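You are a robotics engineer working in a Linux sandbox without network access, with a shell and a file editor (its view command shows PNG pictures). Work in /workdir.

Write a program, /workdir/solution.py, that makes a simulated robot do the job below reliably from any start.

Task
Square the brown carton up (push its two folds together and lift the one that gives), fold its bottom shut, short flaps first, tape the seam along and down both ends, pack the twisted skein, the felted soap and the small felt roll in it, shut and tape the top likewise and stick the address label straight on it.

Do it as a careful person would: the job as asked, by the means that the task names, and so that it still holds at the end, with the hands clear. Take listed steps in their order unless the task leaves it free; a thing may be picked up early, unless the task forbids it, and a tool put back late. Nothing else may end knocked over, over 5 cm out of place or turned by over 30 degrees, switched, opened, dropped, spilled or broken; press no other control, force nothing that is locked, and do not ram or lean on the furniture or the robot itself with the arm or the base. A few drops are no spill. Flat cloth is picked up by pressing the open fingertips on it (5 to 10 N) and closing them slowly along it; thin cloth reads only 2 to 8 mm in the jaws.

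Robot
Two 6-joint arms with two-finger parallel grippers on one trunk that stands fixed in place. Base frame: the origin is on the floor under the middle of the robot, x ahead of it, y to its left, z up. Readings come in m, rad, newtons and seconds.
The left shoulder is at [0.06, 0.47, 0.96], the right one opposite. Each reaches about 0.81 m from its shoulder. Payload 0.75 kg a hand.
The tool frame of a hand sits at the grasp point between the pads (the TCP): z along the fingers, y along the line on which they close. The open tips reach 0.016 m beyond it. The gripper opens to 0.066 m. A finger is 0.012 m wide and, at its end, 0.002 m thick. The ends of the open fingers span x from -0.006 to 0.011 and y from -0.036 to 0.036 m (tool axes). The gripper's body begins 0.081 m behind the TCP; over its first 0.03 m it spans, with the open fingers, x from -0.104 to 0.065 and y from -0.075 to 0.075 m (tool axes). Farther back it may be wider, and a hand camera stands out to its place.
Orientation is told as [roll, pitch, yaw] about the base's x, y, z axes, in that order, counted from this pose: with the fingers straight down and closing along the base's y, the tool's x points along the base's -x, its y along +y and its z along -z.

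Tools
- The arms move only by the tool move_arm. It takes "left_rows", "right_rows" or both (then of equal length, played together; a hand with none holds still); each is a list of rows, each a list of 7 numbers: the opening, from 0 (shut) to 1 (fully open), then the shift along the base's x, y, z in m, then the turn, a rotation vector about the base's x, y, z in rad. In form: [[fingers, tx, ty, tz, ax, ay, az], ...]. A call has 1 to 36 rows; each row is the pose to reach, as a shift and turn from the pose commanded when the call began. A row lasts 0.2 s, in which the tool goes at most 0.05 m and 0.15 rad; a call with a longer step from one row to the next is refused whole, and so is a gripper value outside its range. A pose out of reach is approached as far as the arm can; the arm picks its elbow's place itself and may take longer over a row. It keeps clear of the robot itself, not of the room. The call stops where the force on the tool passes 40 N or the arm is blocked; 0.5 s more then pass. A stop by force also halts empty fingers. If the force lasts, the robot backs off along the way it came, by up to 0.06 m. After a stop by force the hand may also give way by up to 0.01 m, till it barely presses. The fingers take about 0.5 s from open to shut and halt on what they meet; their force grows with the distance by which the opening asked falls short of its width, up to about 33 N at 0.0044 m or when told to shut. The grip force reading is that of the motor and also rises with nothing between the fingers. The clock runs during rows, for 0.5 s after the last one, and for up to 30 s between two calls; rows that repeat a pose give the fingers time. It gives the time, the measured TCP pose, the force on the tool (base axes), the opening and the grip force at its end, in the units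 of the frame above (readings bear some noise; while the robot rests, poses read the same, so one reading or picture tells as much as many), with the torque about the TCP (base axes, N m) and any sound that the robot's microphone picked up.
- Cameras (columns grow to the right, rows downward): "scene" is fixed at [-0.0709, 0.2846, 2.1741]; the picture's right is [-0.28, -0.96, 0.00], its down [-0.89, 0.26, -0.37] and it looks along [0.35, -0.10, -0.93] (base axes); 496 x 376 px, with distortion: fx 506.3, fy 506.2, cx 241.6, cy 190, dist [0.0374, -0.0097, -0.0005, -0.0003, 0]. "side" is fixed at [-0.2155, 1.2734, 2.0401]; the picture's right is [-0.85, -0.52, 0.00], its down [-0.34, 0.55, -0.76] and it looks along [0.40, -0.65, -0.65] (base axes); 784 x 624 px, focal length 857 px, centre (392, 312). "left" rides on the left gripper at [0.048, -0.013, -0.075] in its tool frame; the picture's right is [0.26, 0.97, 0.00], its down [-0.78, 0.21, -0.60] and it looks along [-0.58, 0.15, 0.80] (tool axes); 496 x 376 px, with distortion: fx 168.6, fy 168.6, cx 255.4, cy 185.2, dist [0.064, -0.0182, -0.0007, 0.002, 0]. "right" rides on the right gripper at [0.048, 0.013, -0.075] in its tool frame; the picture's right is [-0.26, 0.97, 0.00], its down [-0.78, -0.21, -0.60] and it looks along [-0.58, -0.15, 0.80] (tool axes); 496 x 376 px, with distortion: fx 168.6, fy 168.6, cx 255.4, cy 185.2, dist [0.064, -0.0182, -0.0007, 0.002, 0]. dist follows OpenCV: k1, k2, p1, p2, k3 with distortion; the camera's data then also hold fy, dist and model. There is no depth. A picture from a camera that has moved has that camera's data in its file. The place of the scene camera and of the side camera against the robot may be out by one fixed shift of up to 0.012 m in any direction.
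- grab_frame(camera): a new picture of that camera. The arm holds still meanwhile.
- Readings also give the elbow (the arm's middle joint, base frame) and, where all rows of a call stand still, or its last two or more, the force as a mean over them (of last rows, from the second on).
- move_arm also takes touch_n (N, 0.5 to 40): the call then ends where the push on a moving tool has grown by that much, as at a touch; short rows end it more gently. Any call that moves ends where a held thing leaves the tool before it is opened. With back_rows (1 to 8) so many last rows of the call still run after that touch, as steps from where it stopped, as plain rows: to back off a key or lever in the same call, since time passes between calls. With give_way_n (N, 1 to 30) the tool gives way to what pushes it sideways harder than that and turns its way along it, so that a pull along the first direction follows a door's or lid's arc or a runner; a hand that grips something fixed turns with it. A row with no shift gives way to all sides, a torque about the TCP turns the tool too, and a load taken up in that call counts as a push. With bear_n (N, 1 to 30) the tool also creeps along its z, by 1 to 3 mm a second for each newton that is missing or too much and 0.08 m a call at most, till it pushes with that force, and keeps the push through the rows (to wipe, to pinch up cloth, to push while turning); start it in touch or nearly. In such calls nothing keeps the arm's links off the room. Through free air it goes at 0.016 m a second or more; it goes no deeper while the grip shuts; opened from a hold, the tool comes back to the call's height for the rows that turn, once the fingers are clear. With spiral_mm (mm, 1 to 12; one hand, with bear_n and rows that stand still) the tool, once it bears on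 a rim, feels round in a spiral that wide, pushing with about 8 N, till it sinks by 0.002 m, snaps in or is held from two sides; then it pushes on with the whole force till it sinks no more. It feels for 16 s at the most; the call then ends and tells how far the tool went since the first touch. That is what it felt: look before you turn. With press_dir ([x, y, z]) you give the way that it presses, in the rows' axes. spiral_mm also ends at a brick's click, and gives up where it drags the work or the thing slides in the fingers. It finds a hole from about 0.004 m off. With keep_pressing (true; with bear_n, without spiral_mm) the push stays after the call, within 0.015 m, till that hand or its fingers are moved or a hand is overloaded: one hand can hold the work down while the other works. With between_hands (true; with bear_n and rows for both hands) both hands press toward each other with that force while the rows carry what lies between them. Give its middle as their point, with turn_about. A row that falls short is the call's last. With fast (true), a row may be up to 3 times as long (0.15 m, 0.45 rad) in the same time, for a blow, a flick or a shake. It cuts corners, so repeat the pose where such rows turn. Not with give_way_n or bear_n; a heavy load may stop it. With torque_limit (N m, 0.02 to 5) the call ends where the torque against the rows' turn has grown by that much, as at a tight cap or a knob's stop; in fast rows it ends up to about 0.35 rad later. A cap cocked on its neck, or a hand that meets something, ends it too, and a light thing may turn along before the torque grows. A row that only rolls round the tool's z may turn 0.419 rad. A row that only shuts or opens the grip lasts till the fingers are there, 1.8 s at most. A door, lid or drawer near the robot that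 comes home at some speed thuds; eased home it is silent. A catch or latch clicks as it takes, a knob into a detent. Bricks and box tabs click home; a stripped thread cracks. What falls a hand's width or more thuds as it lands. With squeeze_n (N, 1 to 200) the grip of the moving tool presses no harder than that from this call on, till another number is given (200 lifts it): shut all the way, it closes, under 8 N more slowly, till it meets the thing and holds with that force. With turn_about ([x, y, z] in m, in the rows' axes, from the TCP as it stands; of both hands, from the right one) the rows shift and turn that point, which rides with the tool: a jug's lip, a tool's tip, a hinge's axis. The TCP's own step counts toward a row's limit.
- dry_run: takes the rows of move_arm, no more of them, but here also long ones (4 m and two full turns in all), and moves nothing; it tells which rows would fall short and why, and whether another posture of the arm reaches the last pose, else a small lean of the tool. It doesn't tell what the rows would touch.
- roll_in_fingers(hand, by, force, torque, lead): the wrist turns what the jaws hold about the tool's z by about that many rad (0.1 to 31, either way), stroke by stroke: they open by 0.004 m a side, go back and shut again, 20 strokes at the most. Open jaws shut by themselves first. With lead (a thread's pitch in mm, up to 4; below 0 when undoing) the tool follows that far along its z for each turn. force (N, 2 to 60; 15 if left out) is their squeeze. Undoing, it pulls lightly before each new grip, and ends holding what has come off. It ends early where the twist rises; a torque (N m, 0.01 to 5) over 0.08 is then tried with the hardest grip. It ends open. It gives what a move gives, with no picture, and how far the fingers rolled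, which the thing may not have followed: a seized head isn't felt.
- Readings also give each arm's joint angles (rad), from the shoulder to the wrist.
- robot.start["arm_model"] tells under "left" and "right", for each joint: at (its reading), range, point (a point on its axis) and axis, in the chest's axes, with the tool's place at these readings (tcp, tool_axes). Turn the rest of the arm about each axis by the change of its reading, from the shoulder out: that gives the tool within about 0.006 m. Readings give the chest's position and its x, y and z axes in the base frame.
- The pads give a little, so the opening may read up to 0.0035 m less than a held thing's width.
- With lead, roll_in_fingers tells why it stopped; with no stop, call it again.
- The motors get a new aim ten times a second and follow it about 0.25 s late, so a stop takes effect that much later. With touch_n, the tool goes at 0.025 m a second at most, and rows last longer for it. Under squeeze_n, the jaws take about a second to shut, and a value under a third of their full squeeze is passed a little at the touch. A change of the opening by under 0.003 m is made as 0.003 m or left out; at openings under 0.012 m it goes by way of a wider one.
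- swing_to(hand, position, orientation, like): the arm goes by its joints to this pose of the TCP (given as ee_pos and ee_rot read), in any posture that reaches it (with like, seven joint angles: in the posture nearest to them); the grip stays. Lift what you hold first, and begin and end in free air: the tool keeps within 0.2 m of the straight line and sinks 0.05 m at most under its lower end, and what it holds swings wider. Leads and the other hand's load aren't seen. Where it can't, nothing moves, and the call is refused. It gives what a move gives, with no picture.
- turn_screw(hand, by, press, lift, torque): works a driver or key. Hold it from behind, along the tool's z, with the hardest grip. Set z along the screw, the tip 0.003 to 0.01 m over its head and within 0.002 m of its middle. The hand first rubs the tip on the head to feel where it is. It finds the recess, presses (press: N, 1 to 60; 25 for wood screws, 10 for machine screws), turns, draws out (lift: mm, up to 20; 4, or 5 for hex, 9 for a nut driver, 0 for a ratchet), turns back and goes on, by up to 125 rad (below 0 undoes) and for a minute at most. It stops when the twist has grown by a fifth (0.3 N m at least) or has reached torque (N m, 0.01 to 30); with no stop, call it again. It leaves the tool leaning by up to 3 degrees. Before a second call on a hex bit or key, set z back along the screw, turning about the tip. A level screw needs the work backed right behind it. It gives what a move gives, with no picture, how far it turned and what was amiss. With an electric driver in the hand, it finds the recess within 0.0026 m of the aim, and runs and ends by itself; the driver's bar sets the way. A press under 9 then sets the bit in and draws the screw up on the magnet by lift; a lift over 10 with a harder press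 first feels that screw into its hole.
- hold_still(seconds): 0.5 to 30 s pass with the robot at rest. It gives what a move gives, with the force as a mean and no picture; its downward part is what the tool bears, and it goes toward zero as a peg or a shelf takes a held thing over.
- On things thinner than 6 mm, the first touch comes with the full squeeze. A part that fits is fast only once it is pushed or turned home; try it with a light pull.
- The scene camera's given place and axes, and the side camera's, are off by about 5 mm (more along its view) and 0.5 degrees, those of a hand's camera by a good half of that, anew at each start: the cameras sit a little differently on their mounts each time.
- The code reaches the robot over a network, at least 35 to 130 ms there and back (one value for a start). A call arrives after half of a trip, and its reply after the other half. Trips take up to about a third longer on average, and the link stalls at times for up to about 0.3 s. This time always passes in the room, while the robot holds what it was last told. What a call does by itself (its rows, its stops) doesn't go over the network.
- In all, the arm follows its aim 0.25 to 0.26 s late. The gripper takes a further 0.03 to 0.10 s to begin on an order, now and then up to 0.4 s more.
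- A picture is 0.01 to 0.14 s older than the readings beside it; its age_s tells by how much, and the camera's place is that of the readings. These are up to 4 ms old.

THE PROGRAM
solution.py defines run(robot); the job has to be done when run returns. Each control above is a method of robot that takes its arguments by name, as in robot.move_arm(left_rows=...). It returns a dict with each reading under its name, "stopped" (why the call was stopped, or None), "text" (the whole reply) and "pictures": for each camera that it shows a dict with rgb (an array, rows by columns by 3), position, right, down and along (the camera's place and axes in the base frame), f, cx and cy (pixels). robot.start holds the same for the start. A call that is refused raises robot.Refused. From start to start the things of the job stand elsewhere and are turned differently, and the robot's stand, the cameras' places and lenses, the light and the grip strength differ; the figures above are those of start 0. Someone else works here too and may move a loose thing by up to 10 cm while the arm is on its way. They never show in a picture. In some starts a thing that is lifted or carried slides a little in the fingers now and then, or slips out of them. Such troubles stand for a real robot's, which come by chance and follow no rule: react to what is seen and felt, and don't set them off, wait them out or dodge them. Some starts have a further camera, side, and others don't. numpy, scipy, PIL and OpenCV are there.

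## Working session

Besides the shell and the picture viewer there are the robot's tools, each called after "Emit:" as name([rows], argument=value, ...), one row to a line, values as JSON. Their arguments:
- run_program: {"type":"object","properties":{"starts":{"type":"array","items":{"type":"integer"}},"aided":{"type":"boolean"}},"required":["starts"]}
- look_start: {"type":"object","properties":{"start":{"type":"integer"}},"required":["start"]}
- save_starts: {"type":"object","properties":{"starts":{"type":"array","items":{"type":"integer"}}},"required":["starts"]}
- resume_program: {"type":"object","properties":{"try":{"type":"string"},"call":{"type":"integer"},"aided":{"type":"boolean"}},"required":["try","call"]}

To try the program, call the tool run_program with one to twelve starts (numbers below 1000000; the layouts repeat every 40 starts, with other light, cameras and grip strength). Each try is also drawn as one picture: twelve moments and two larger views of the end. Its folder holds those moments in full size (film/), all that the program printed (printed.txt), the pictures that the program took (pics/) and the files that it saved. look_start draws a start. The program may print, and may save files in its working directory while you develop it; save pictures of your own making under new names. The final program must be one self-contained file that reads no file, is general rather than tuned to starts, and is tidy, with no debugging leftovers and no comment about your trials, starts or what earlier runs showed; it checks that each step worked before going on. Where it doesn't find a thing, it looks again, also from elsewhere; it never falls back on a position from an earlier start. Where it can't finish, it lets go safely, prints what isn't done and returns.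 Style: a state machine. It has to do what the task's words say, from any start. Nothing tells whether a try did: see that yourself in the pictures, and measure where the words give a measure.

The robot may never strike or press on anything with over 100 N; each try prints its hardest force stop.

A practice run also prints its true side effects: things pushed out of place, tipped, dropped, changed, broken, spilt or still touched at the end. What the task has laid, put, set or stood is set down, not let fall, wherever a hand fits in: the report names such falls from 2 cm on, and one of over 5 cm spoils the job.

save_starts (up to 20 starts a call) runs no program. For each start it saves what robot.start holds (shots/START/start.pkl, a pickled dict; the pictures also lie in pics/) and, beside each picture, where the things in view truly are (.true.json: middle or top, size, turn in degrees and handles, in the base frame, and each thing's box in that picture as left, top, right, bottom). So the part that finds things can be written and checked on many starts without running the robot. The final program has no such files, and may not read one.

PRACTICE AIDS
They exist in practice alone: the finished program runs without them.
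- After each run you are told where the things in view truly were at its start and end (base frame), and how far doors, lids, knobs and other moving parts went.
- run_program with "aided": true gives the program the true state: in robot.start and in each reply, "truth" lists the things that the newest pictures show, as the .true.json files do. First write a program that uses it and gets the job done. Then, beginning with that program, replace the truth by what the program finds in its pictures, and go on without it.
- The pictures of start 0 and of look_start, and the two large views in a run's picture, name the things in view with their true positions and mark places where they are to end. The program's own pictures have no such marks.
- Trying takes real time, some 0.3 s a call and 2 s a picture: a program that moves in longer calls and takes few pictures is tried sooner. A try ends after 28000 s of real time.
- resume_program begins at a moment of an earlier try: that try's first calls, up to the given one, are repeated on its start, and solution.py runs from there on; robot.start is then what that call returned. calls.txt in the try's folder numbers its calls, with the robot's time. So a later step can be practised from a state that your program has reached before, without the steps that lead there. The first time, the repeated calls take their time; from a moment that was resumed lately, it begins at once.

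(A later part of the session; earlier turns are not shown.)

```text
truly, at the end (base frame, m): brown carton middle [0.359, -0.049, 0.792], turned 153.0 degrees; twisted skein middle [0.346, -0.019, 0.766], turned -27.0 degrees; brown carton inside top [0.392, 0.015, 0.748], turned 153.0 degrees; felted soap middle [0.39, 0.059, 0.762], turned -30.0 degrees; small felt roll middle [0.357, 0.022, 0.772], turned 152.0 degrees; address label middle [0.374, -0.002, 0.845], turned -117.0 degrees; brown carton right top flap middle [0.326, 0.05, 0.839], turned to 90.0 degrees (shut 90.0, open 0.0); brown carton front top flap middle [0.375, -0.017, 0.843], turned to 90.3 degrees (shut 90.0, open 0.0); brown carton back top flap middle [0.402, 0.05, 0.843], turned to 90.3 degrees (shut 90.0, open 0.0); brown carton left top flap middle [0.452, -0.017, 0.839], turned to 90.0 degrees (shut 90.0, open 0.0); brown carton back wall middle [0.419, 0.082, 0.792], turned to 92.8 degrees (shut 90.0, open 0.0); brown carton right wall middle [0.294, 0.065, 0.792], turned to 87.2 degrees (shut 90.0, open 0.0); brown carton left wall middle [0.484, -0.032, 0.792], turned to 87.2 degrees (shut 90.0, open 0.0); brown carton front bottom flap middle [0.375, -0.017, 0.742], turned to 90.0 degrees (shut 90.0, open 0.0); brown carton back bottom flap middle [0.402, 0.05, 0.742], turned to 90.0 degrees (shut 90.0, open 0.0); brown carton left bottom flap middle [0.452, -0.017, 0.745], turned to 89.7 degrees (shut 90.0, open 0.0)
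truly, parts that move: brown carton front bottom flap turns from 90 (shut) to 0 (open) degrees: 0 at the start, -4.6 to 90.7 on the way, 90 at the end; brown carton back bottom flap turns from 90 (shut) to 0 (open) degrees: 0 at the start, 0 to 90.3 on the way, 90 at the end; brown carton left bottom flap turns from 90 (shut) to 0 (open) degrees: 0 at the start, -1.8 to 104.6 on the way, 89.7 at the end; brown carton left wall turns from 90 (shut) to 0 (open) degrees: 2 at the start, 2 to 135 on the way, 87.2 at the end; brown carton back wall turns from 90 (shut) to 0 (open) degrees: 178 at the start, 45 to 178 on the way, 92.8 at the end; brown carton front top flap turns from 90 (shut) to 0 (open) degrees: 0 at the start, -38.4 to 90.4 on the way, 90.3 at the end; brown carton left top flap turns from 90 (shut) to 0 (open) degrees: 0 at the start, -1.8 to 159.8 on the way, 90 at the end; brown carton back top flap turns from 90 (shut) to 0 (open) degrees: 0 at the start, -37.1 to 90.3 on the way, 90.3 at the end
survey@0 make_room@31 clear@31 make_room@43 slide@43 inspect_lying@50 make_room@54 square@54 inspect_lying@74 stand_up@78 short@92 crease_far@111 near@123 right@146 left@152 take_gun@159 right_gun@167 tape@172 put_gun@209 check_tape@214 tip_over@222 set_upright@236 spread@250 pick@262 stow@278 pick@290 stow@306 pick@319 stow@333 pick@345 gather@351 short@363 crease_far@388 near@401 right@424 left@430 take_gun@437 right_gun@448 tape@453 put_gun@493 check_tape@498 take_label@510 stick_label@531 press_label@558 -> done

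start 200: the program ran to its end; ended at 1009 s after 582 calls; force stops 0; side effects: none; picture: runs/177_start200/film.png
truly, at the start (base frame, m): brown carton middle [0.495, 0.122, 0.742], turned -85.0 degrees; twisted skein middle [0.518, 0.536, 0.758], turned 175.0 degrees; brown carton inside top [0.451, 0.119, 0.813], turned -85.0 degrees; felted soap middle [0.387, 0.399, 0.756], turned 102.0 degrees; small felt roll middle [0.474, 0.335, 0.759], turned -74.0 degrees; address label middle [0.499, -0.385, 0.815], turned -81.0 degrees; brown carton back bottom flap middle [0.421, -0.024, 0.751], turned to 0.0 degrees (shut 90.0, open 0.0); brown carton back wall middle [0.507, -0.017, 0.751], turned to 178.0 degrees (shut 90.0, open 0.0); brown carton front bottom flap middle [0.409, 0.115, 0.742], turned to 0.0 degrees (shut 90.0, open 0.0); brown carton left bottom flap middle [0.41, 0.15, 0.748], turned to 0.0 degrees (shut 90.0, open 0.0); teal tape gun middle [0.531, -0.195, 0.769], turned -3.0 degrees; brown carton back top flap middle [0.593, -0.01, 0.751], turned to 0.0 degrees (shut 90.0, open 0.0); brown carton left wall middle [0.492, 0.157, 0.748], turned to 2.0 degrees (shut 90.0, open 0.0); brown carton front top flap middle [0.581, 0.13, 0.742], turned to 0.0 degrees (shut 90.0, open 0.0); brown carton left top flap middle [0.574, 0.164, 0.748], turned to 0.0 degrees (shut 90.0, open 0.0); leaflet middle [0.709, 0.42, 0.887], turned -88.0 degrees
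truly, at the end (base frame, m): brown carton middle [0.395, -0.062, 0.792], turned 153.0 degrees; twisted skein middle [0.386, -0.027, 0.766], turned 153.0 degrees; brown carton inside top [0.428, 0.002, 0.748], turned 153.0 degrees; felted soap middle [0.418, 0.039, 0.762], turned 151.0 degrees; small felt roll middle [0.391, 0.011, 0.79], turned -26.0 degrees; address label middle [0.409, -0.021, 0.845], turned -118.0 degrees; brown carton front top flap middle [0.411, -0.03, 0.843], turned to 90.3 degrees (shut 90.0, open 0.0); brown carton right top flap middle [0.363, 0.037, 0.839], turned to 90.0 degrees (shut 90.0, open 0.0); brown carton back top flap middle [0.439, 0.037, 0.843], turned to 90.3 degrees (shut 90.0, open 0.0); brown carton left top flap middle [0.488, -0.031, 0.839], turned to 90.0 degrees (shut 90.0, open 0.0); brown carton right wall middle [0.33, 0.053, 0.792], turned to 87.6 degrees (shut 90.0, open 0.0); brown carton back wall middle [0.456, 0.068, 0.792], turned to 92.4 degrees (shut 90.0, open 0.0); brown carton left wall middle [0.52, -0.046, 0.792], turned to 87.6 degrees (shut 90.0, open 0.0); teal tape gun middle [0.53, -0.205, 0.769], turned -5.0 degrees; brown carton front bottom flap middle [0.411, -0.03, 0.742], turned to 90.0 degrees (shut 90.0, open 0.0); brown carton back bottom flap middle [0.439, 0.037, 0.742], turned to 90.0 degrees (shut 90.0, open 0.0)
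truly, parts that move: brown carton back bottom flap turns from 90 (shut) to 0 (open) degrees: 0 at the start, 0 to 90.4 on the way, 90 at the end; brown carton back wall turns from 90 (shut) to 0 (open) degrees: 178 at the start, 45 to 178 on the way, 92.4 at the end; brown carton front bottom flap turns from 90 (shut) to 0 (open) degrees: 0 at the start, -4.9 to 90.7 on the way, 90 at the end; brown carton left bottom flap turns from 90 (shut) to 0 (open) degrees: 0 at the start, -2.1 to 106.8 on the way, 89.7 at the end; brown carton back top flap turns from 90 (shut) to 0 (open) degrees: 0 at the start, -36.7 to 90.4 on the way, 90.3 at the end; brown carton left wall turns from 90 (shut) to 0 (open) degrees: 2 at the start, 2 to 135 on the way, 87.6 at the end; brown carton front top flap turns from 90 (shut) to 0 (open) degrees: 0 at the start, -37.6 to 90.4 on the way, 90.3 at the end; brown carton left top flap turns from 90 (shut) to 0 (open) degrees: 0 at the start, -1.5 to 159.8 on the way, 90 at the end
  STOP 223 in row 7 (right hand): the held thing left the tool; the commanded pose is now the
put_gun: stopped in row 7 (right hand): the held thing left the tool; the commanded pose is now the measured one
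survey@0 make_room@31 slide@31 inspect_lying@37 make_room@41 square@41 inspect_lying@57 make_room@61 square@61 inspect_lying@82 stand_up@86 short@100 crease_far@119 near@132 right@155 left@161 take_gun@168 right_gun@176 tape@181 put_gun@220 recover@223 drag_gun@225 recover@235 inspect@239 check_tape@243 tip_over@251 set_upright@265 spread@279 pick@292 stow@307 pick@319 stow@333 pick@346 stow@360 pick@371 gather@377 short@389 crease_far@414 near@427 right@450 left@456 take_gun@463 right_gun@471 tape@476 put_gun@517 check_tape@522 take_label@533 stick_label@548 press_label@569 -> done

start 201: the program ran to its end; ended at 900 s after 537 calls; force stops 0; side effects: none; picture: runs/177_start201/film.png
truly, at the start (base frame, m): brown carton middle [0.465, 0.11, 0.742], turned -90.0 degrees; twisted skein middle [0.337, 0.382, 0.758], turned -107.0 degrees; brown carton inside top [0.42, 0.11, 0.813], turned -90.0 degrees; felted soap middle [0.532, 0.296, 0.756], turned -39.0 degrees; small felt roll middle [0.535, 0.441, 0.759], turned 103.0 degrees; address label middle [0.495, -0.41, 0.815], turned -90.0 degrees; leaflet middle [0.684, 0.32, 0.887], turned -90.0 degrees; brown carton back bottom flap middle [0.379, -0.03, 0.751], turned to 0.0 degrees (shut 90.0, open 0.0); brown carton left wall middle [0.465, 0.145, 0.748], turned to 2.0 degrees (shut 90.0, open 0.0); brown carton left bottom flap middle [0.383, 0.145, 0.748], turned to 0.0 degrees (shut 90.0, open 0.0); brown carton left top flap middle [0.547, 0.145, 0.748], turned to 0.0 degrees (shut 90.0, open 0.0); brown carton front bottom flap middle [0.379, 0.11, 0.742], turned to 0.0 degrees (shut 90.0, open 0.0); brown carton back wall middle [0.465, -0.03, 0.751], turned to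 178.0 degrees (shut 90.0, open 0.0); brown carton front top flap middle [0.551, 0.11, 0.742], turned to 0.0 degrees (shut 90.0, open 0.0); brown carton back top flap middle [0.551, -0.03, 0.751], turned to 0.0 degrees (shut 90.0, open 0.0); teal tape gun middle [0.489, -0.244, 0.769], turned 6.0 degrees
truly, at the end (base frame, m): brown carton middle [0.355, -0.054, 0.792], turned 152.0 degrees; twisted skein middle [0.344, -0.017, 0.766], turned -28.0 degrees; brown carton inside top [0.388, 0.009, 0.748], turned 152.0 degrees; felted soap middle [0.383, 0.049, 0.762], turned -29.0 degrees; small felt roll middle [0.356, 0.018, 0.789], turned 154.0 degrees; address label middle [0.374, -0.008, 0.845], turned -119.0 degrees; brown carton front top flap middle [0.371, -0.022, 0.843], turned to 90.2 degrees (shut 90.0, open 0.0); brown carton right top flap middle [0.324, 0.045, 0.839], turned to 90.0 degrees (shut 90.0, open 0.0); brown carton back top flap middle [0.401, 0.044, 0.843], turned to 90.3 degrees (shut 90.0, open 0.0); brown carton left top flap middle [0.449, -0.024, 0.839], turned to 90.3 degrees (shut 90.0, open 0.0); brown carton right wall middle [0.292, 0.061, 0.792], turned to 88.1 degrees (shut 90.0, open 0.0); brown carton back wall middle [0.418, 0.075, 0.792], turned to 91.9 degrees (shut 90.0, open 0.0); brown carton left wall middle [0.481, -0.039, 0.792], turned to 88.1 degrees (shut 90.0, open 0.0); teal tape gun middle [0.49, -0.252, 0.769], turned 5.0 degrees; brown carton front bottom flap middle [0.371, -0.022, 0.742], turned to 90.0 degrees (shut 90.0, open 0.0); brown carton back bottom flap middle [0.401, 0.044, 0.742], turned to 90.0 degrees (shut 90.0, open 0.0)
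truly, parts that move: brown carton back bottom flap turns from 90 (shut) to 0 (open) degrees: 0 at the start, 0 to 90.3 on the way, 90 at the end; brown carton left wall turns from 90 (shut) to 0 (open) degrees: 2 at the start, 2 to 135 on the way, 88.1 at the end; brown carton left bottom flap turns from 90 (shut) to 0 (open) degrees: 0 at the start, -2 to 100.8 on the way, 89.7 at the end; brown carton left top flap turns from 90 (shut) to 0 (open) degrees: 0 at the start, -0.9 to 162.3 on the way, 90.3 at the end; brown carton front bottom flap turns from 90 (shut) to 0 (open) degrees: 0 at the start, -5.3 to 90.5 on the way, 90 at the end; brown carton back wall turns from 90 (shut) to 0 (open) degrees: 178 at the start, 45 to 178 on the way, 91.9 at the end; brown carton front top flap turns from 90 (shut) to 0 (open) degrees: 0 at the start, -37.7 to 90.4 on the way, 90.2 at the end; brown carton back top flap turns from 90 (shut) to 0 (open) degrees: 0 at the start, -35.6 to 90.4 on the way, 90.3 at the end
survey@0 make_room@31 slide@31 inspect_lying@35 make_room@39 slide@39 inspect_lying@45 make_room@49 square@49 inspect_lying@68 stand_up@72 short@86 crease_far@105 near@118 right@141 left@147 take_gun@154 right_gun@162 tape@165 put_gun@202 check_tape@207 tip_over@215 set_upright@229 spread@243 pick@255 stow@269 pick@281 stow@296 pick@309 stow@323 pick@335 gather@341 short@353 crease_far@378 near@392 right@415 left@421 take_gun@428 right_gun@436 tape@440 put_gun@477 check_tape@482 take_label@493 stick_label@507 press_label@524 -> done

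start 202: the program ran to its end; ended at 914 s after 532 calls; force stops 0; side effects: none; picture: runs/177_start202/film.png
truly, at the start (base frame, m): twisted skein middle [0.294, 0.369, 0.758], turned -112.0 degrees; brown carton inside top [0.335, 0.131, 0.813], turned -82.0 degrees; felted soap middle [0.41, 0.369, 0.756], turned 144.0 degrees; small felt roll middle [0.497, 0.365, 0.759], turned -94.0 degrees; address label middle [0.541, -0.487, 0.815], turned -92.0 degrees; brown carton back bottom flap middle [0.312, -0.013, 0.751], turned to 0.0 degrees (shut 90.0, open 0.0); brown carton back wall middle [0.398, -0.001, 0.751], turned to 178.0 degrees (shut 90.0, open 0.0); brown carton left wall middle [0.374, 0.172, 0.748], turned to 2.0 degrees (shut 90.0, open 0.0); brown carton left bottom flap middle [0.292, 0.161, 0.748], turned to 0.0 degrees (shut 90.0, open 0.0); brown carton front bottom flap middle [0.293, 0.126, 0.742], turned to 0.0 degrees (shut 90.0, open 0.0); brown carton left top flap middle [0.456, 0.184, 0.748], turned to 0.0 degrees (shut 90.0, open 0.0); brown carton back top flap middle [0.483, 0.011, 0.751], turned to 0.0 degrees (shut 90.0, open 0.0); leaflet middle [0.634, 0.27, 0.887], turned -90.0 degrees; brown carton front top flap middle [0.464, 0.149, 0.742], turned to 0.0 degrees (shut 90.0, open 0.0)
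truly, at the end (base frame, m): brown carton middle [0.354, -0.057, 0.792], turned 152.0 degrees; twisted skein middle [0.338, -0.024, 0.766], turned -28.0 degrees; felted soap middle [0.384, 0.05, 0.762], turned 150.0 degrees; small felt roll middle [0.353, 0.015, 0.766], turned -30.0 degrees; address label middle [0.373, -0.009, 0.845], turned -117.0 degrees; brown carton front top flap middle [0.371, -0.025, 0.843], turned to 90.3 degrees (shut 90.0, open 0.0); brown carton right top flap middle [0.323, 0.043, 0.839], turned to 89.9 degrees (shut 90.0, open 0.0); brown carton back top flap middle [0.399, 0.041, 0.843], turned to 90.3 degrees (shut 90.0, open 0.0); brown carton left top flap middle [0.447, -0.027, 0.839], turned to 90.4 degrees (shut 90.0, open 0.0); brown carton right wall middle [0.29, 0.058, 0.792], turned to 87.3 degrees (shut 90.0, open 0.0); brown carton back wall middle [0.416, 0.073, 0.792], turned to 92.7 degrees (shut 90.0, open 0.0); brown carton left wall middle [0.479, -0.042, 0.792], turned to 87.3 degrees (shut 90.0, open 0.0); brown carton front bottom flap middle [0.371, -0.026, 0.742], turned to 90.0 degrees (shut 90.0, open 0.0); brown carton back bottom flap middle [0.399, 0.041, 0.742], turned to 90.0 degrees (shut 90.0, open 0.0); brown carton left bottom flap middle [0.447, -0.027, 0.745], turned to 89.7 degrees (shut 90.0, open 0.0); teal tape gun middle [0.481, -0.319, 0.769], turned -3.0 degrees
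truly, parts that move: brown carton back bottom flap turns from 90 (shut) to 0 (open) degrees: 0 at the start, 0 to 90.4 on the way, 90 at the end; brown carton back wall turns from 90 (shut) to 0 (open) degrees: 178 at the start, 45 to 178 on the way, 92.7 at the end; brown carton left wall turns from 90 (shut) to 0 (open) degrees: 2 at the start, 2 to 135 on the way, 87.3 at the end; brown carton left bottom flap turns from 90 (shut) to 0 (open) degrees: 0 at the start, -1.9 to 106.5 on the way, 89.7 at the end; brown carton front bottom flap turns from 90 (shut) to 0 (open) degrees: 0 at the start, -5.1 to 90.6 on the way, 90 at the end; brown carton left top flap turns from 90 (shut) to 0 (open) degrees: 0 at the start, -1.9 to 162.6 on the way, 90.4 at the end; brown carton back top flap turns from 90 (shut) to 0 (open) degrees: 0 at the start, -37 to 90.4 on the way, 90.3 at the end; brown carton front top flap turns from 90 (shut) to 0 (open) degrees: 0 at the start, -38.1 to 90.4 on the way, 90.3 at the end
survey@0 make_room@31 square@31 inspect_lying@50 stand_up@54 short@68 crease_far@87 near@101 right@124 left@130 take_gun@137 right_gun@145 tape@150 put_gun@189 check_tape@194 tip_over@202 set_upright@216 spread@230 pick@242 stow@256 pick@268 stow@282 pick@295 stow@309 pick@321 gather@327 short@339 crease_far@364 near@377 right@400 left@406 take_gun@413 right_gun@421 tape@426 put_gun@466 check_tape@471 take_label@483 stick_label@497 press_label@519 -> done

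start 203: the program ran to its end; ended at 1862 s after 1069 calls; force stops 0; side effects: none; picture: runs/177_start203/film.png
truly, at the start (base frame, m): brown carton middle [0.375, 0.128, 0.742], turned -95.0 degrees; twisted skein middle [0.245, 0.292, 0.758], turned 50.0 degrees; brown carton inside top [0.33, 0.131, 0.813], turned -95.0 degrees; felted soap middle [0.353, 0.356, 0.756], turned 91.0 degrees; small felt roll middle [0.455, 0.315, 0.759], turned 129.0 degrees; address label middle [0.298, -0.443, 0.815], turned -115.0 degrees; leaflet middle [0.584, 0.32, 0.887], turned -90.0 degrees; brown carton left wall middle [0.378, 0.163, 0.748], turned to 2.0 degrees (shut 90.0, open 0.0); brown carton back bottom flap middle [0.277, -0.005, 0.751], turned to 0.0 degrees (shut 90.0, open 0.0); brown carton left top flap middle [0.46, 0.156, 0.748], turned to 0.0 degrees (shut 90.0, open 0.0); brown carton back wall middle [0.364, -0.012, 0.751], turned to 178.0 degrees (shut 90.0, open 0.0); brown carton left bottom flap middle [0.295, 0.169, 0.748], turned to 0.0 degrees (shut 90.0, open 0.0); bobbin winder plug middle [0.702, 0.36, 0.995], turned 90.0 degrees; brown carton front top flap middle [0.461, 0.121, 0.742], turned to 0.0 degrees (shut 90.0, open 0.0); brown carton front bottom flap middle [0.289, 0.135, 0.742], turned to 0.0 degrees (shut 90.0, open 0.0); brown carton back top flap middle [0.45, -0.019, 0.751], turned to 0.0 degrees (shut 90.0, open 0.0)
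truly, at the end (base frame, m): brown carton middle [0.358, -0.052, 0.792], turned 153.0 degrees; twisted skein middle [0.347, -0.012, 0.766], turned 153.0 degrees; brown carton inside top [0.391, 0.012, 0.748], turned 153.0 degrees; felted soap middle [0.384, 0.051, 0.762], turned 152.0 degrees; small felt roll middle [0.358, 0.022, 0.79], turned -26.0 degrees; address label middle [0.379, 0.001, 0.845], turned 63.0 degrees; brown carton right top flap middle [0.327, 0.046, 0.839], turned to 89.9 degrees (shut 90.0, open 0.0); brown carton front top flap middle [0.375, -0.02, 0.843], turned to 90.3 degrees (shut 90.0, open 0.0); brown carton back top flap middle [0.405, 0.045, 0.843], turned to 90.3 degrees (shut 90.0, open 0.0); brown carton left top flap middle [0.453, -0.021, 0.839], turned to 90.0 degrees (shut 90.0, open 0.0); brown carton right wall middle [0.295, 0.062, 0.792], turned to 88.5 degrees (shut 90.0, open 0.0); brown carton back wall middle [0.421, 0.077, 0.792], turned to 91.5 degrees (shut 90.0, open 0.0); brown carton left wall middle [0.485, -0.036, 0.792], turned to 88.5 degrees (shut 90.0, open 0.0); leaflet middle [0.584, 0.32, 0.887], turned -90.0 degrees; teal tape gun middle [0.493, -0.238, 0.769], turned 10.0 degrees; brown carton front bottom flap middle [0.375, -0.02, 0.742], turned to 90.0 degrees (shut 90.0, open 0.0)
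truly, parts that move: brown carton left wall turns from 90 (shut) to 0 (open) degrees: 2 at the start, 2 to 135 on the way, 88.5 at the end; brown carton back bottom flap turns from 90 (shut) to 0 (open) degrees: 0 at the start, 0 to 90.3 on the way, 90 at the end; brown carton left top flap turns from 90 (shut) to 0 (open) degrees: 0 at the start, -1.1 to 156.3 on the way, 90 at the end; brown carton back wall turns from 90 (shut) to 0 (open) degrees: 178 at the start, 45 to 178 on the way, 91.5 at the end; brown carton left bottom flap turns from 90 (shut) to 0 (open) degrees: 0 at the start, -1.5 to 105.7 on the way, 89.7 at the end; brown carton front top flap turns from 90 (shut) to 0 (open) degrees: 0 at the start, -36.8 to 90.4 on the way, 90.3 at the end; brown carton front bottom flap turns from 90 (shut) to 0 (open) degrees: 0 at the start, -4 to 90.5 on the way, 90 at the end; brown carton back top flap turns from 90 (shut) to 0 (open) degrees: 0 at the start, -36 to 90.3 on the way, 90.3 at the end
  tape [0.01 0.01 0.01 0.01 0.21 0.64 0.66 0.14 0.18 0.03 0.01]
  tape [0.01 0.01 0.01 0.01 0.21 0.64 0.66 0.14 0.18 0.03 0.01]
survey@0 survey@32 survey@63 survey@94 survey@125 make_room@156 square@156 inspect_lying@175 stand_up@179 short@193 crease_far@212 near@226 right@249 left@255 take_gun@262 right_gun@270 tape@275 right_gun@305 tape@308 put_gun@333 check_tape@343 shove@357 check_tape@375 left@387 take_gun@394 right_gun@405 tape@410 right_gun@440 tape@443 put_gun@464 check_tape@469 shove@483 check_tape@501 left@513 take_gun@520 right_gun@531 tape@536 right_gun@566 tape@569 put_gun@590 check_tape@595 shove@609 check_tape@627 left@639 take_gun@646 right_gun@657 tape@662 put_gun@715 check_tape@720 tip_over@730 set_upright@744 spread@758 pick@770 stow@784 pick@796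 stow@812 pick@825 stow@843 pick@853 gather@859 short@871 crease_far@896 near@909 right@932 left@938 take_gun@945 right_gun@953 tape@958 put_gun@998 check_tape@1003 take_label@1015 stick_label@1029 press_label@1056 -> done

start 204: the program ran to its end; ended at 921 s after 537 calls; force stops 0; side effects: none; picture: runs/177_start204/film.png
truly, at the start (base frame, m): brown carton middle [0.415, 0.21, 0.742], turned -90.0 degrees; twisted skein middle [0.376, 0.577, 0.758], turned -174.0 degrees; brown carton inside top [0.37, 0.21, 0.813], turned -90.0 degrees; felted soap middle [0.362, 0.468, 0.756], turned -18.0 degrees; small felt roll middle [0.534, 0.409, 0.759], turned 96.0 degrees; address label middle [0.445, -0.31, 0.815], turned -90.0 degrees; brown carton back bottom flap middle [0.329, 0.07, 0.751], turned to 0.0 degrees (shut 90.0, open 0.0); brown carton back wall middle [0.415, 0.07, 0.751], turned to 178.0 degrees (shut 90.0, open 0.0); brown carton left bottom flap middle [0.333, 0.245, 0.748], turned to 0.0 degrees (shut 90.0, open 0.0); teal tape gun middle [0.439, -0.144, 0.769], turned 6.0 degrees; brown carton left wall middle [0.415, 0.245, 0.748], turned to 2.0 degrees (shut 90.0, open 0.0); brown carton front bottom flap middle [0.329, 0.21, 0.742], turned to 0.0 degrees (shut 90.0, open 0.0); brown carton back top flap middle [0.501, 0.07, 0.751], turned to 0.0 degrees (shut 90.0, open 0.0); leaflet middle [0.634, 0.42, 0.887], turned -90.0 degrees; brown carton left top flap middle [0.497, 0.245, 0.748], turned to 0.0 degrees (shut 90.0, open 0.0); brown carton front top flap middle [0.501, 0.21, 0.742], turned to 0.0 degrees (shut 90.0, open 0.0)
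truly, at the end (base frame, m): brown carton middle [0.359, -0.009, 0.792], turned 154.0 degrees; twisted skein middle [0.345, 0.027, 0.766], turned 152.0 degrees; brown carton inside top [0.391, 0.055, 0.748], turned 154.0 degrees; felted soap middle [0.382, 0.095, 0.762], turned -29.0 degrees; small felt roll middle [0.352, 0.066, 0.788], turned 153.0 degrees; address label middle [0.375, 0.04, 0.845], turned -117.0 degrees; brown carton front top flap middle [0.375, 0.023, 0.843], turned to 90.3 degrees (shut 90.0, open 0.0); brown carton right top flap middle [0.325, 0.089, 0.839], turned to 90.0 degrees (shut 90.0, open 0.0); brown carton back top flap middle [0.401, 0.09, 0.843], turned to 90.3 degrees (shut 90.0, open 0.0); brown carton left top flap middle [0.451, 0.024, 0.838], turned to 91.5 degrees (shut 90.0, open 0.0); brown carton back wall middle [0.417, 0.122, 0.792], turned to 92.5 degrees (shut 90.0, open 0.0); brown carton right wall middle [0.292, 0.104, 0.792], turned to 87.5 degrees (shut 90.0, open 0.0); teal tape gun middle [0.439, -0.152, 0.769], turned 5.0 degrees; brown carton left wall middle [0.484, 0.01, 0.792], turned to 87.5 degrees (shut 90.0, open 0.0); brown carton front bottom flap middle [0.375, 0.023, 0.742], turned to 90.0 degrees (shut 90.0, open 0.0); brown carton back bottom flap middle [0.401, 0.09, 0.742], turned to 90.0 degrees (shut 90.0, open 0.0)
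truly, parts that move: brown carton back bottom flap turns from 90 (shut) to 0 (open) degrees: 0 at the start, 0 to 90.3 on the way, 90 at the end; brown carton back wall turns from 90 (shut) to 0 (open) degrees: 178 at the start, 45 to 178 on the way, 92.5 at the end; brown carton left bottom flap turns from 90 (shut) to 0 (open) degrees: 0 at the start, -2.4 to 104.6 on the way, 89.7 at the end; brown carton left wall turns from 90 (shut) to 0 (open) degrees: 2 at the start, 2 to 135 on the way, 87.5 at the end; brown carton front bottom flap turns from 90 (shut) to 0 (open) degrees: 0 at the start, -5.6 to 90.5 on the way, 90 at the end; brown carton back top flap turns from 90 (shut) to 0 (open) degrees: 0 at the start, -36.2 to 90.4 on the way, 90.3 at the end; brown carton left top flap turns from 90 (shut) to 0 (open) degrees: 0 at the start, -1.1 to 161 on the way, 91.5 at the end; brown carton front top flap turns from 90 (shut) to 0 (open) degrees: 0 at the start, -38.6 to 90.4 on the way, 90.3 at the end
survey@0 make_room@31 slide@31 inspect_lying@37 make_room@41 square@41 inspect_lying@60 stand_up@64 short@78 crease_far@97 near@110 right@133 left@139 take_gun@146 right_gun@154 tape@157 put_gun@196 check_tape@201 tip_over@209 set_upright@223 spread@237 pick@249 stow@264 pick@276 stow@294 pick@307 stow@321 pick@331 gather@337 short@349 crease_far@374 near@387 right@410 left@416 take_gun@423 right_gun@431 tape@434 put_gun@474 check_tape@479 take_label@491 stick_label@506 press_label@524 -> done

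start 205: the program ran to its end; ended at 975 s after 562 calls; force stops 0; side effects: none; picture: runs/177_start205/film.png
truly, at the start (base frame, m): brown carton middle [0.422, 0.247, 0.742], turned -72.0 degrees; twisted skein middle [0.352, 0.605, 0.758], turned 81.0 degrees; brown carton inside top [0.379, 0.233, 0.813], turned -72.0 degrees; felted soap middle [0.432, 0.432, 0.756], turned -76.0 degrees; small felt roll middle [0.483, 0.611, 0.759], turned 141.0 degrees; address label middle [0.499, -0.306, 0.815], turned -103.0 degrees; brown carton back bottom flap middle [0.383, 0.087, 0.751], turned to 0.0 degrees (shut 90.0, open 0.0); brown carton right bottom flap middle [0.398, 0.055, 0.744], turned to -0.0 degrees (shut 90.0, open 0.0); brown carton back wall middle [0.465, 0.114, 0.751], turned to 178.0 degrees (shut 90.0, open 0.0); brown carton left wall middle [0.411, 0.281, 0.748], turned to 2.0 degrees (shut 90.0, open 0.0); leaflet middle [0.638, 0.352, 0.887], turned -85.0 degrees; brown carton left top flap middle [0.489, 0.306, 0.748], turned to 0.0 degrees (shut 90.0, open 0.0); brown carton front bottom flap middle [0.34, 0.221, 0.742], turned to 0.0 degrees (shut 90.0, open 0.0); brown carton left bottom flap middle [0.333, 0.255, 0.748], turned to 0.0 degrees (shut 90.0, open 0.0); teal tape gun middle [0.539, -0.127, 0.769], turned 11.0 degrees; brown carton back top flap middle [0.547, 0.141, 0.751], turned to 0.0 degrees (shut 90.0, open 0.0)
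truly, at the end (base frame, m): brown carton middle [0.354, -0.019, 0.792], turned 154.0 degrees; twisted skein middle [0.341, 0.019, 0.766], turned 152.0 degrees; felted soap middle [0.377, 0.083, 0.762], turned -27.0 degrees; small felt roll middle [0.352, 0.053, 0.79], turned 155.0 degrees; address label middle [0.368, 0.026, 0.845], turned -116.0 degrees; brown carton front top flap middle [0.37, 0.013, 0.843], turned to 90.3 degrees (shut 90.0, open 0.0); brown carton right top flap middle [0.321, 0.078, 0.839], turned to 90.0 degrees (shut 90.0, open 0.0); brown carton back top flap middle [0.4, 0.079, 0.843], turned to 90.3 degrees (shut 90.0, open 0.0); brown carton left top flap middle [0.449, 0.015, 0.839], turned to 90.0 degrees (shut 90.0, open 0.0); brown carton back wall middle [0.415, 0.111, 0.792], turned to 90.8 degrees (shut 90.0, open 0.0); brown carton right wall middle [0.288, 0.093, 0.792], turned to 89.2 degrees (shut 90.0, open 0.0); brown carton left wall middle [0.481, 0.0, 0.792], turned to 89.2 degrees (shut 90.0, open 0.0); brown carton right bottom flap middle [0.321, 0.078, 0.745], turned to 89.7 degrees (shut 90.0, open 0.0); brown carton front bottom flap middle [0.37, 0.013, 0.742], turned to 90.0 degrees (shut 90.0, open 0.0); brown carton back bottom flap middle [0.4, 0.079, 0.742], turned to 90.0 degrees (shut 90.0, open 0.0); brown carton left bottom flap middle [0.449, 0.015, 0.745], turned to 89.7 degrees (shut 90.0, open 0.0)
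truly, parts that move: brown carton back bottom flap turns from 90 (shut) to 0 (open) degrees: 0 at the start, 0 to 90.4 on the way, 90 at the end; brown carton right bottom flap turns from 90 (shut) to 0 (open) degrees: -0 at the start, -0.2 to 161.8 on the way, 89.7 at the end; brown carton back wall turns from 90 (shut) to 0 (open) degrees: 178 at the start, 45 to 178 on the way, 90.8 at the end; brown carton left wall turns from 90 (shut) to 0 (open) degrees: 2 at the start, 2 to 135 on the way, 89.2 at the end; brown carton left top flap turns from 90 (shut) to 0 (open) degrees: 0 at the start, -2.4 to 155.4 on the way, 90 at the end; brown carton front bottom flap turns from 90 (shut) to 0 (open) degrees: 0 at the start, -4.4 to 90.5 on the way, 90 at the end; brown carton left bottom flap turns from 90 (shut) to 0 (open) degrees: 0 at the start, -1.9 to 101.1 on the way, 89.7 at the end; brown carton back top flap turns from 90 (shut) to 0 (open) degrees: 0 at the start, -33.9 to 90.3 on the way, 90.3 at the end
  choose right [0.17, 53.253, 12.0] [ 0.9  1.1  0.6 -0.   1.3  0. ] 7.88
  choose right [0.2, 51.184, 12.0] [ 0.9  1.1  0.6 -0.   1.3  0. ] 6.17
survey@0 make_room@32 slide@32 inspect_lying@38 make_room@42 square@42 inspect_lying@58 make_room@62 square@62 inspect_lying@81 stand_up@85 short@99 crease_far@118 near@131 right@154 left@160 take_gun@167 right_gun@175 tape@180 put_gun@217 check_tape@222 tip_over@230 set_upright@244 spread@258 pick@271 stow@285 pick@297 stow@314 pick@327 stow@344 pick@355 gather@361 short@373 crease_far@398 near@410 right@433 left@439 take_gun@446 right_gun@454 tape@460 put_gun@499 check_tape@504 take_label@515 stick_label@528 press_label@549 -> done

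start 226: the program ran to its end; ended at 1086 s after 652 calls; force stops 2, the hardest at 40 N; side effects: none; picture: runs/177_start226/film.png
truly, at the start (base frame, m): brown carton middle [0.5, 0.197, 0.742], turned -87.0 degrees; twisted skein middle [0.528, 0.482, 0.758], turned 81.0 degrees; brown carton inside top [0.455, 0.195, 0.813], turned -87.0 degrees; felted soap middle [0.633, 0.456, 0.756], turned -113.0 degrees; small felt roll middle [0.55, 0.367, 0.759], turned 1.0 degrees; address label middle [0.498, -0.323, 0.815], turned -75.0 degrees; brown carton back bottom flap middle [0.421, 0.053, 0.751], turned to 0.0 degrees (shut 90.0, open 0.0); brown carton back wall middle [0.507, 0.058, 0.751], turned to 178.0 degrees (shut 90.0, open 0.0); brown carton front bottom flap middle [0.414, 0.193, 0.742], turned to 0.0 degrees (shut 90.0, open 0.0); brown carton left bottom flap middle [0.416, 0.228, 0.748], turned to 0.0 degrees (shut 90.0, open 0.0); brown carton left wall middle [0.498, 0.232, 0.748], turned to 2.0 degrees (shut 90.0, open 0.0); brown carton back top flap middle [0.593, 0.062, 0.751], turned to 0.0 degrees (shut 90.0, open 0.0); brown carton left top flap middle [0.58, 0.236, 0.748], turned to 0.0 degrees (shut 90.0, open 0.0); brown carton front top flap middle [0.586, 0.202, 0.742], turned to 0.0 degrees (shut 90.0, open 0.0); leaflet middle [0.77, 0.347, 0.887], turned -90.0 degrees; teal tape gun middle [0.643, -0.107, 0.769], turned 7.0 degrees
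truly, at the end (base frame, m): brown carton middle [0.431, -0.02, 0.792], turned 145.0 degrees; twisted skein middle [0.422, 0.016, 0.766], turned 143.0 degrees; brown carton inside top [0.472, 0.038, 0.748], turned 145.0 degrees; felted soap middle [0.469, 0.075, 0.762], turned 142.0 degrees; small felt roll middle [0.439, 0.048, 0.789], turned -35.0 degrees; address label middle [0.467, 0.021, 0.845], turned -125.0 degrees; brown carton right top flap middle [0.414, 0.081, 0.839], turned to 89.9 degrees (shut 90.0, open 0.0); brown carton front top flap middle [0.451, 0.009, 0.843], turned to 90.3 degrees (shut 90.0, open 0.0); brown carton back top flap middle [0.491, 0.069, 0.843], turned to 90.3 degrees (shut 90.0, open 0.0); brown carton left top flap middle [0.529, -0.002, 0.839], turned to 89.9 degrees (shut 90.0, open 0.0); brown carton right wall middle [0.384, 0.101, 0.792], turned to 89.1 degrees (shut 90.0, open 0.0); brown carton back wall middle [0.512, 0.098, 0.792], turned to 90.9 degrees (shut 90.0, open 0.0); brown carton left wall middle [0.558, -0.023, 0.792], turned to 89.1 degrees (shut 90.0, open 0.0); brown carton front bottom flap middle [0.451, 0.009, 0.742], turned to 90.0 degrees (shut 90.0, open 0.0); brown carton back bottom flap middle [0.491, 0.069, 0.742], turned to 90.0 degrees (shut 90.0, open 0.0); label feeder middle [0.523, -0.317, 0.777], turned -75.0 degrees
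truly, parts that move: brown carton back bottom flap turns from 90 (shut) to 0 (open) degrees: 0 at the start, -2 to 90.3 on the way, 90 at the end; brown carton back wall turns from 90 (shut) to 0 (open) degrees: 178 at the start, 45 to 178 on the way, 90.9 at the end; brown carton front bottom flap turns from 90 (shut) to 0 (open) degrees: 0 at the start, -4.4 to 90.4 on the way, 90 at the end; brown carton left bottom flap turns from 90 (shut) to 0 (open) degrees: 0 at the start, -2.2 to 106.2 on the way, 89.7 at the end; brown carton left wall turns from 90 (shut) to 0 (open) degrees: 2 at the start, 2 to 135 on the way, 89.1 at the end; brown carton back top flap turns from 90 (shut) to 0 (open) degrees: 0 at the start, -36.4 to 90.3 on the way, 90.3 at the end; brown carton left top flap turns from 90 (shut) to 0 (open) degrees: 0 at the start, -4 to 154.2 on the way, 89.9 at the end; brown carton front top flap turns from 90 (shut) to 0 (open) degrees: 0 at the start, -35.8 to 90.4 on the way, 90.3 at the end
  choose right [0.17, 48.072, 12.0] [ 0.8  1.1  0.6  0.   1.3 -0. ] 4.95
  choose right [0.17, 52.418, 12.0] [ 0.9  1.1  0.6  0.   1.3 -0. ] 8.20
  REACH square:1580 right short 0.012 to [ 0.482 -0.064  0.871] q [ 0.76  1.    0.58  0.    1.57 -0.94]
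  REACH square:1582 right short 0.015 to [ 0.481 -0.068  0.887] q [ 0.76  0.97  0.58  0.    1.6  -0.94]
  FIT 288 on  0.453 0.051 -1 sh-1 q0.81 -2,4,1@4/1 -1,0,2@4/1 ? -3,-1,-1@6/4
  FIT 293 on  0.453 0.052 -1 sh0 q0.85 -2,5,1@4/1 -2,1,-0@6/1 -2,-4,0@15/0 -2,-0,1@6/4
  STOP 537 in row 3 (right hand): the force on the tool passed its limit at 40 N (the reading
  STOP 540 in row 4 (right hand): the force on the tool passed its limit at 40 N (the reading
survey@0 make_room@31 drag_gun@31 recover@41 inspect_lying@47 make_room@51 slide@51 inspect_lying@57 make_room@61 square@61 inspect_lying@80 make_room@84 slide@84 inspect_lying@90 make_room@94 square@94 inspect_lying@116 stand_up@120 short@135 crease_far@160 near@172 right@195 left@202 take_gun@209 right_gun@217 tape@222 put_gun@261 check_tape@266 tip_over@274 set_upright@288 spread@303 pick@315 stow@329 pick@341 stow@355 pick@368 stow@385 pick@397 gather@403 short@415 crease_far@440 near@452 right@475 left@481 take_gun@488 right_gun@496 tape@502 put_gun@543 check_tape@548 take_label@559 take_label@572 take_label@586 take_label@604 stick_label@617 press_label@639 -> done
```

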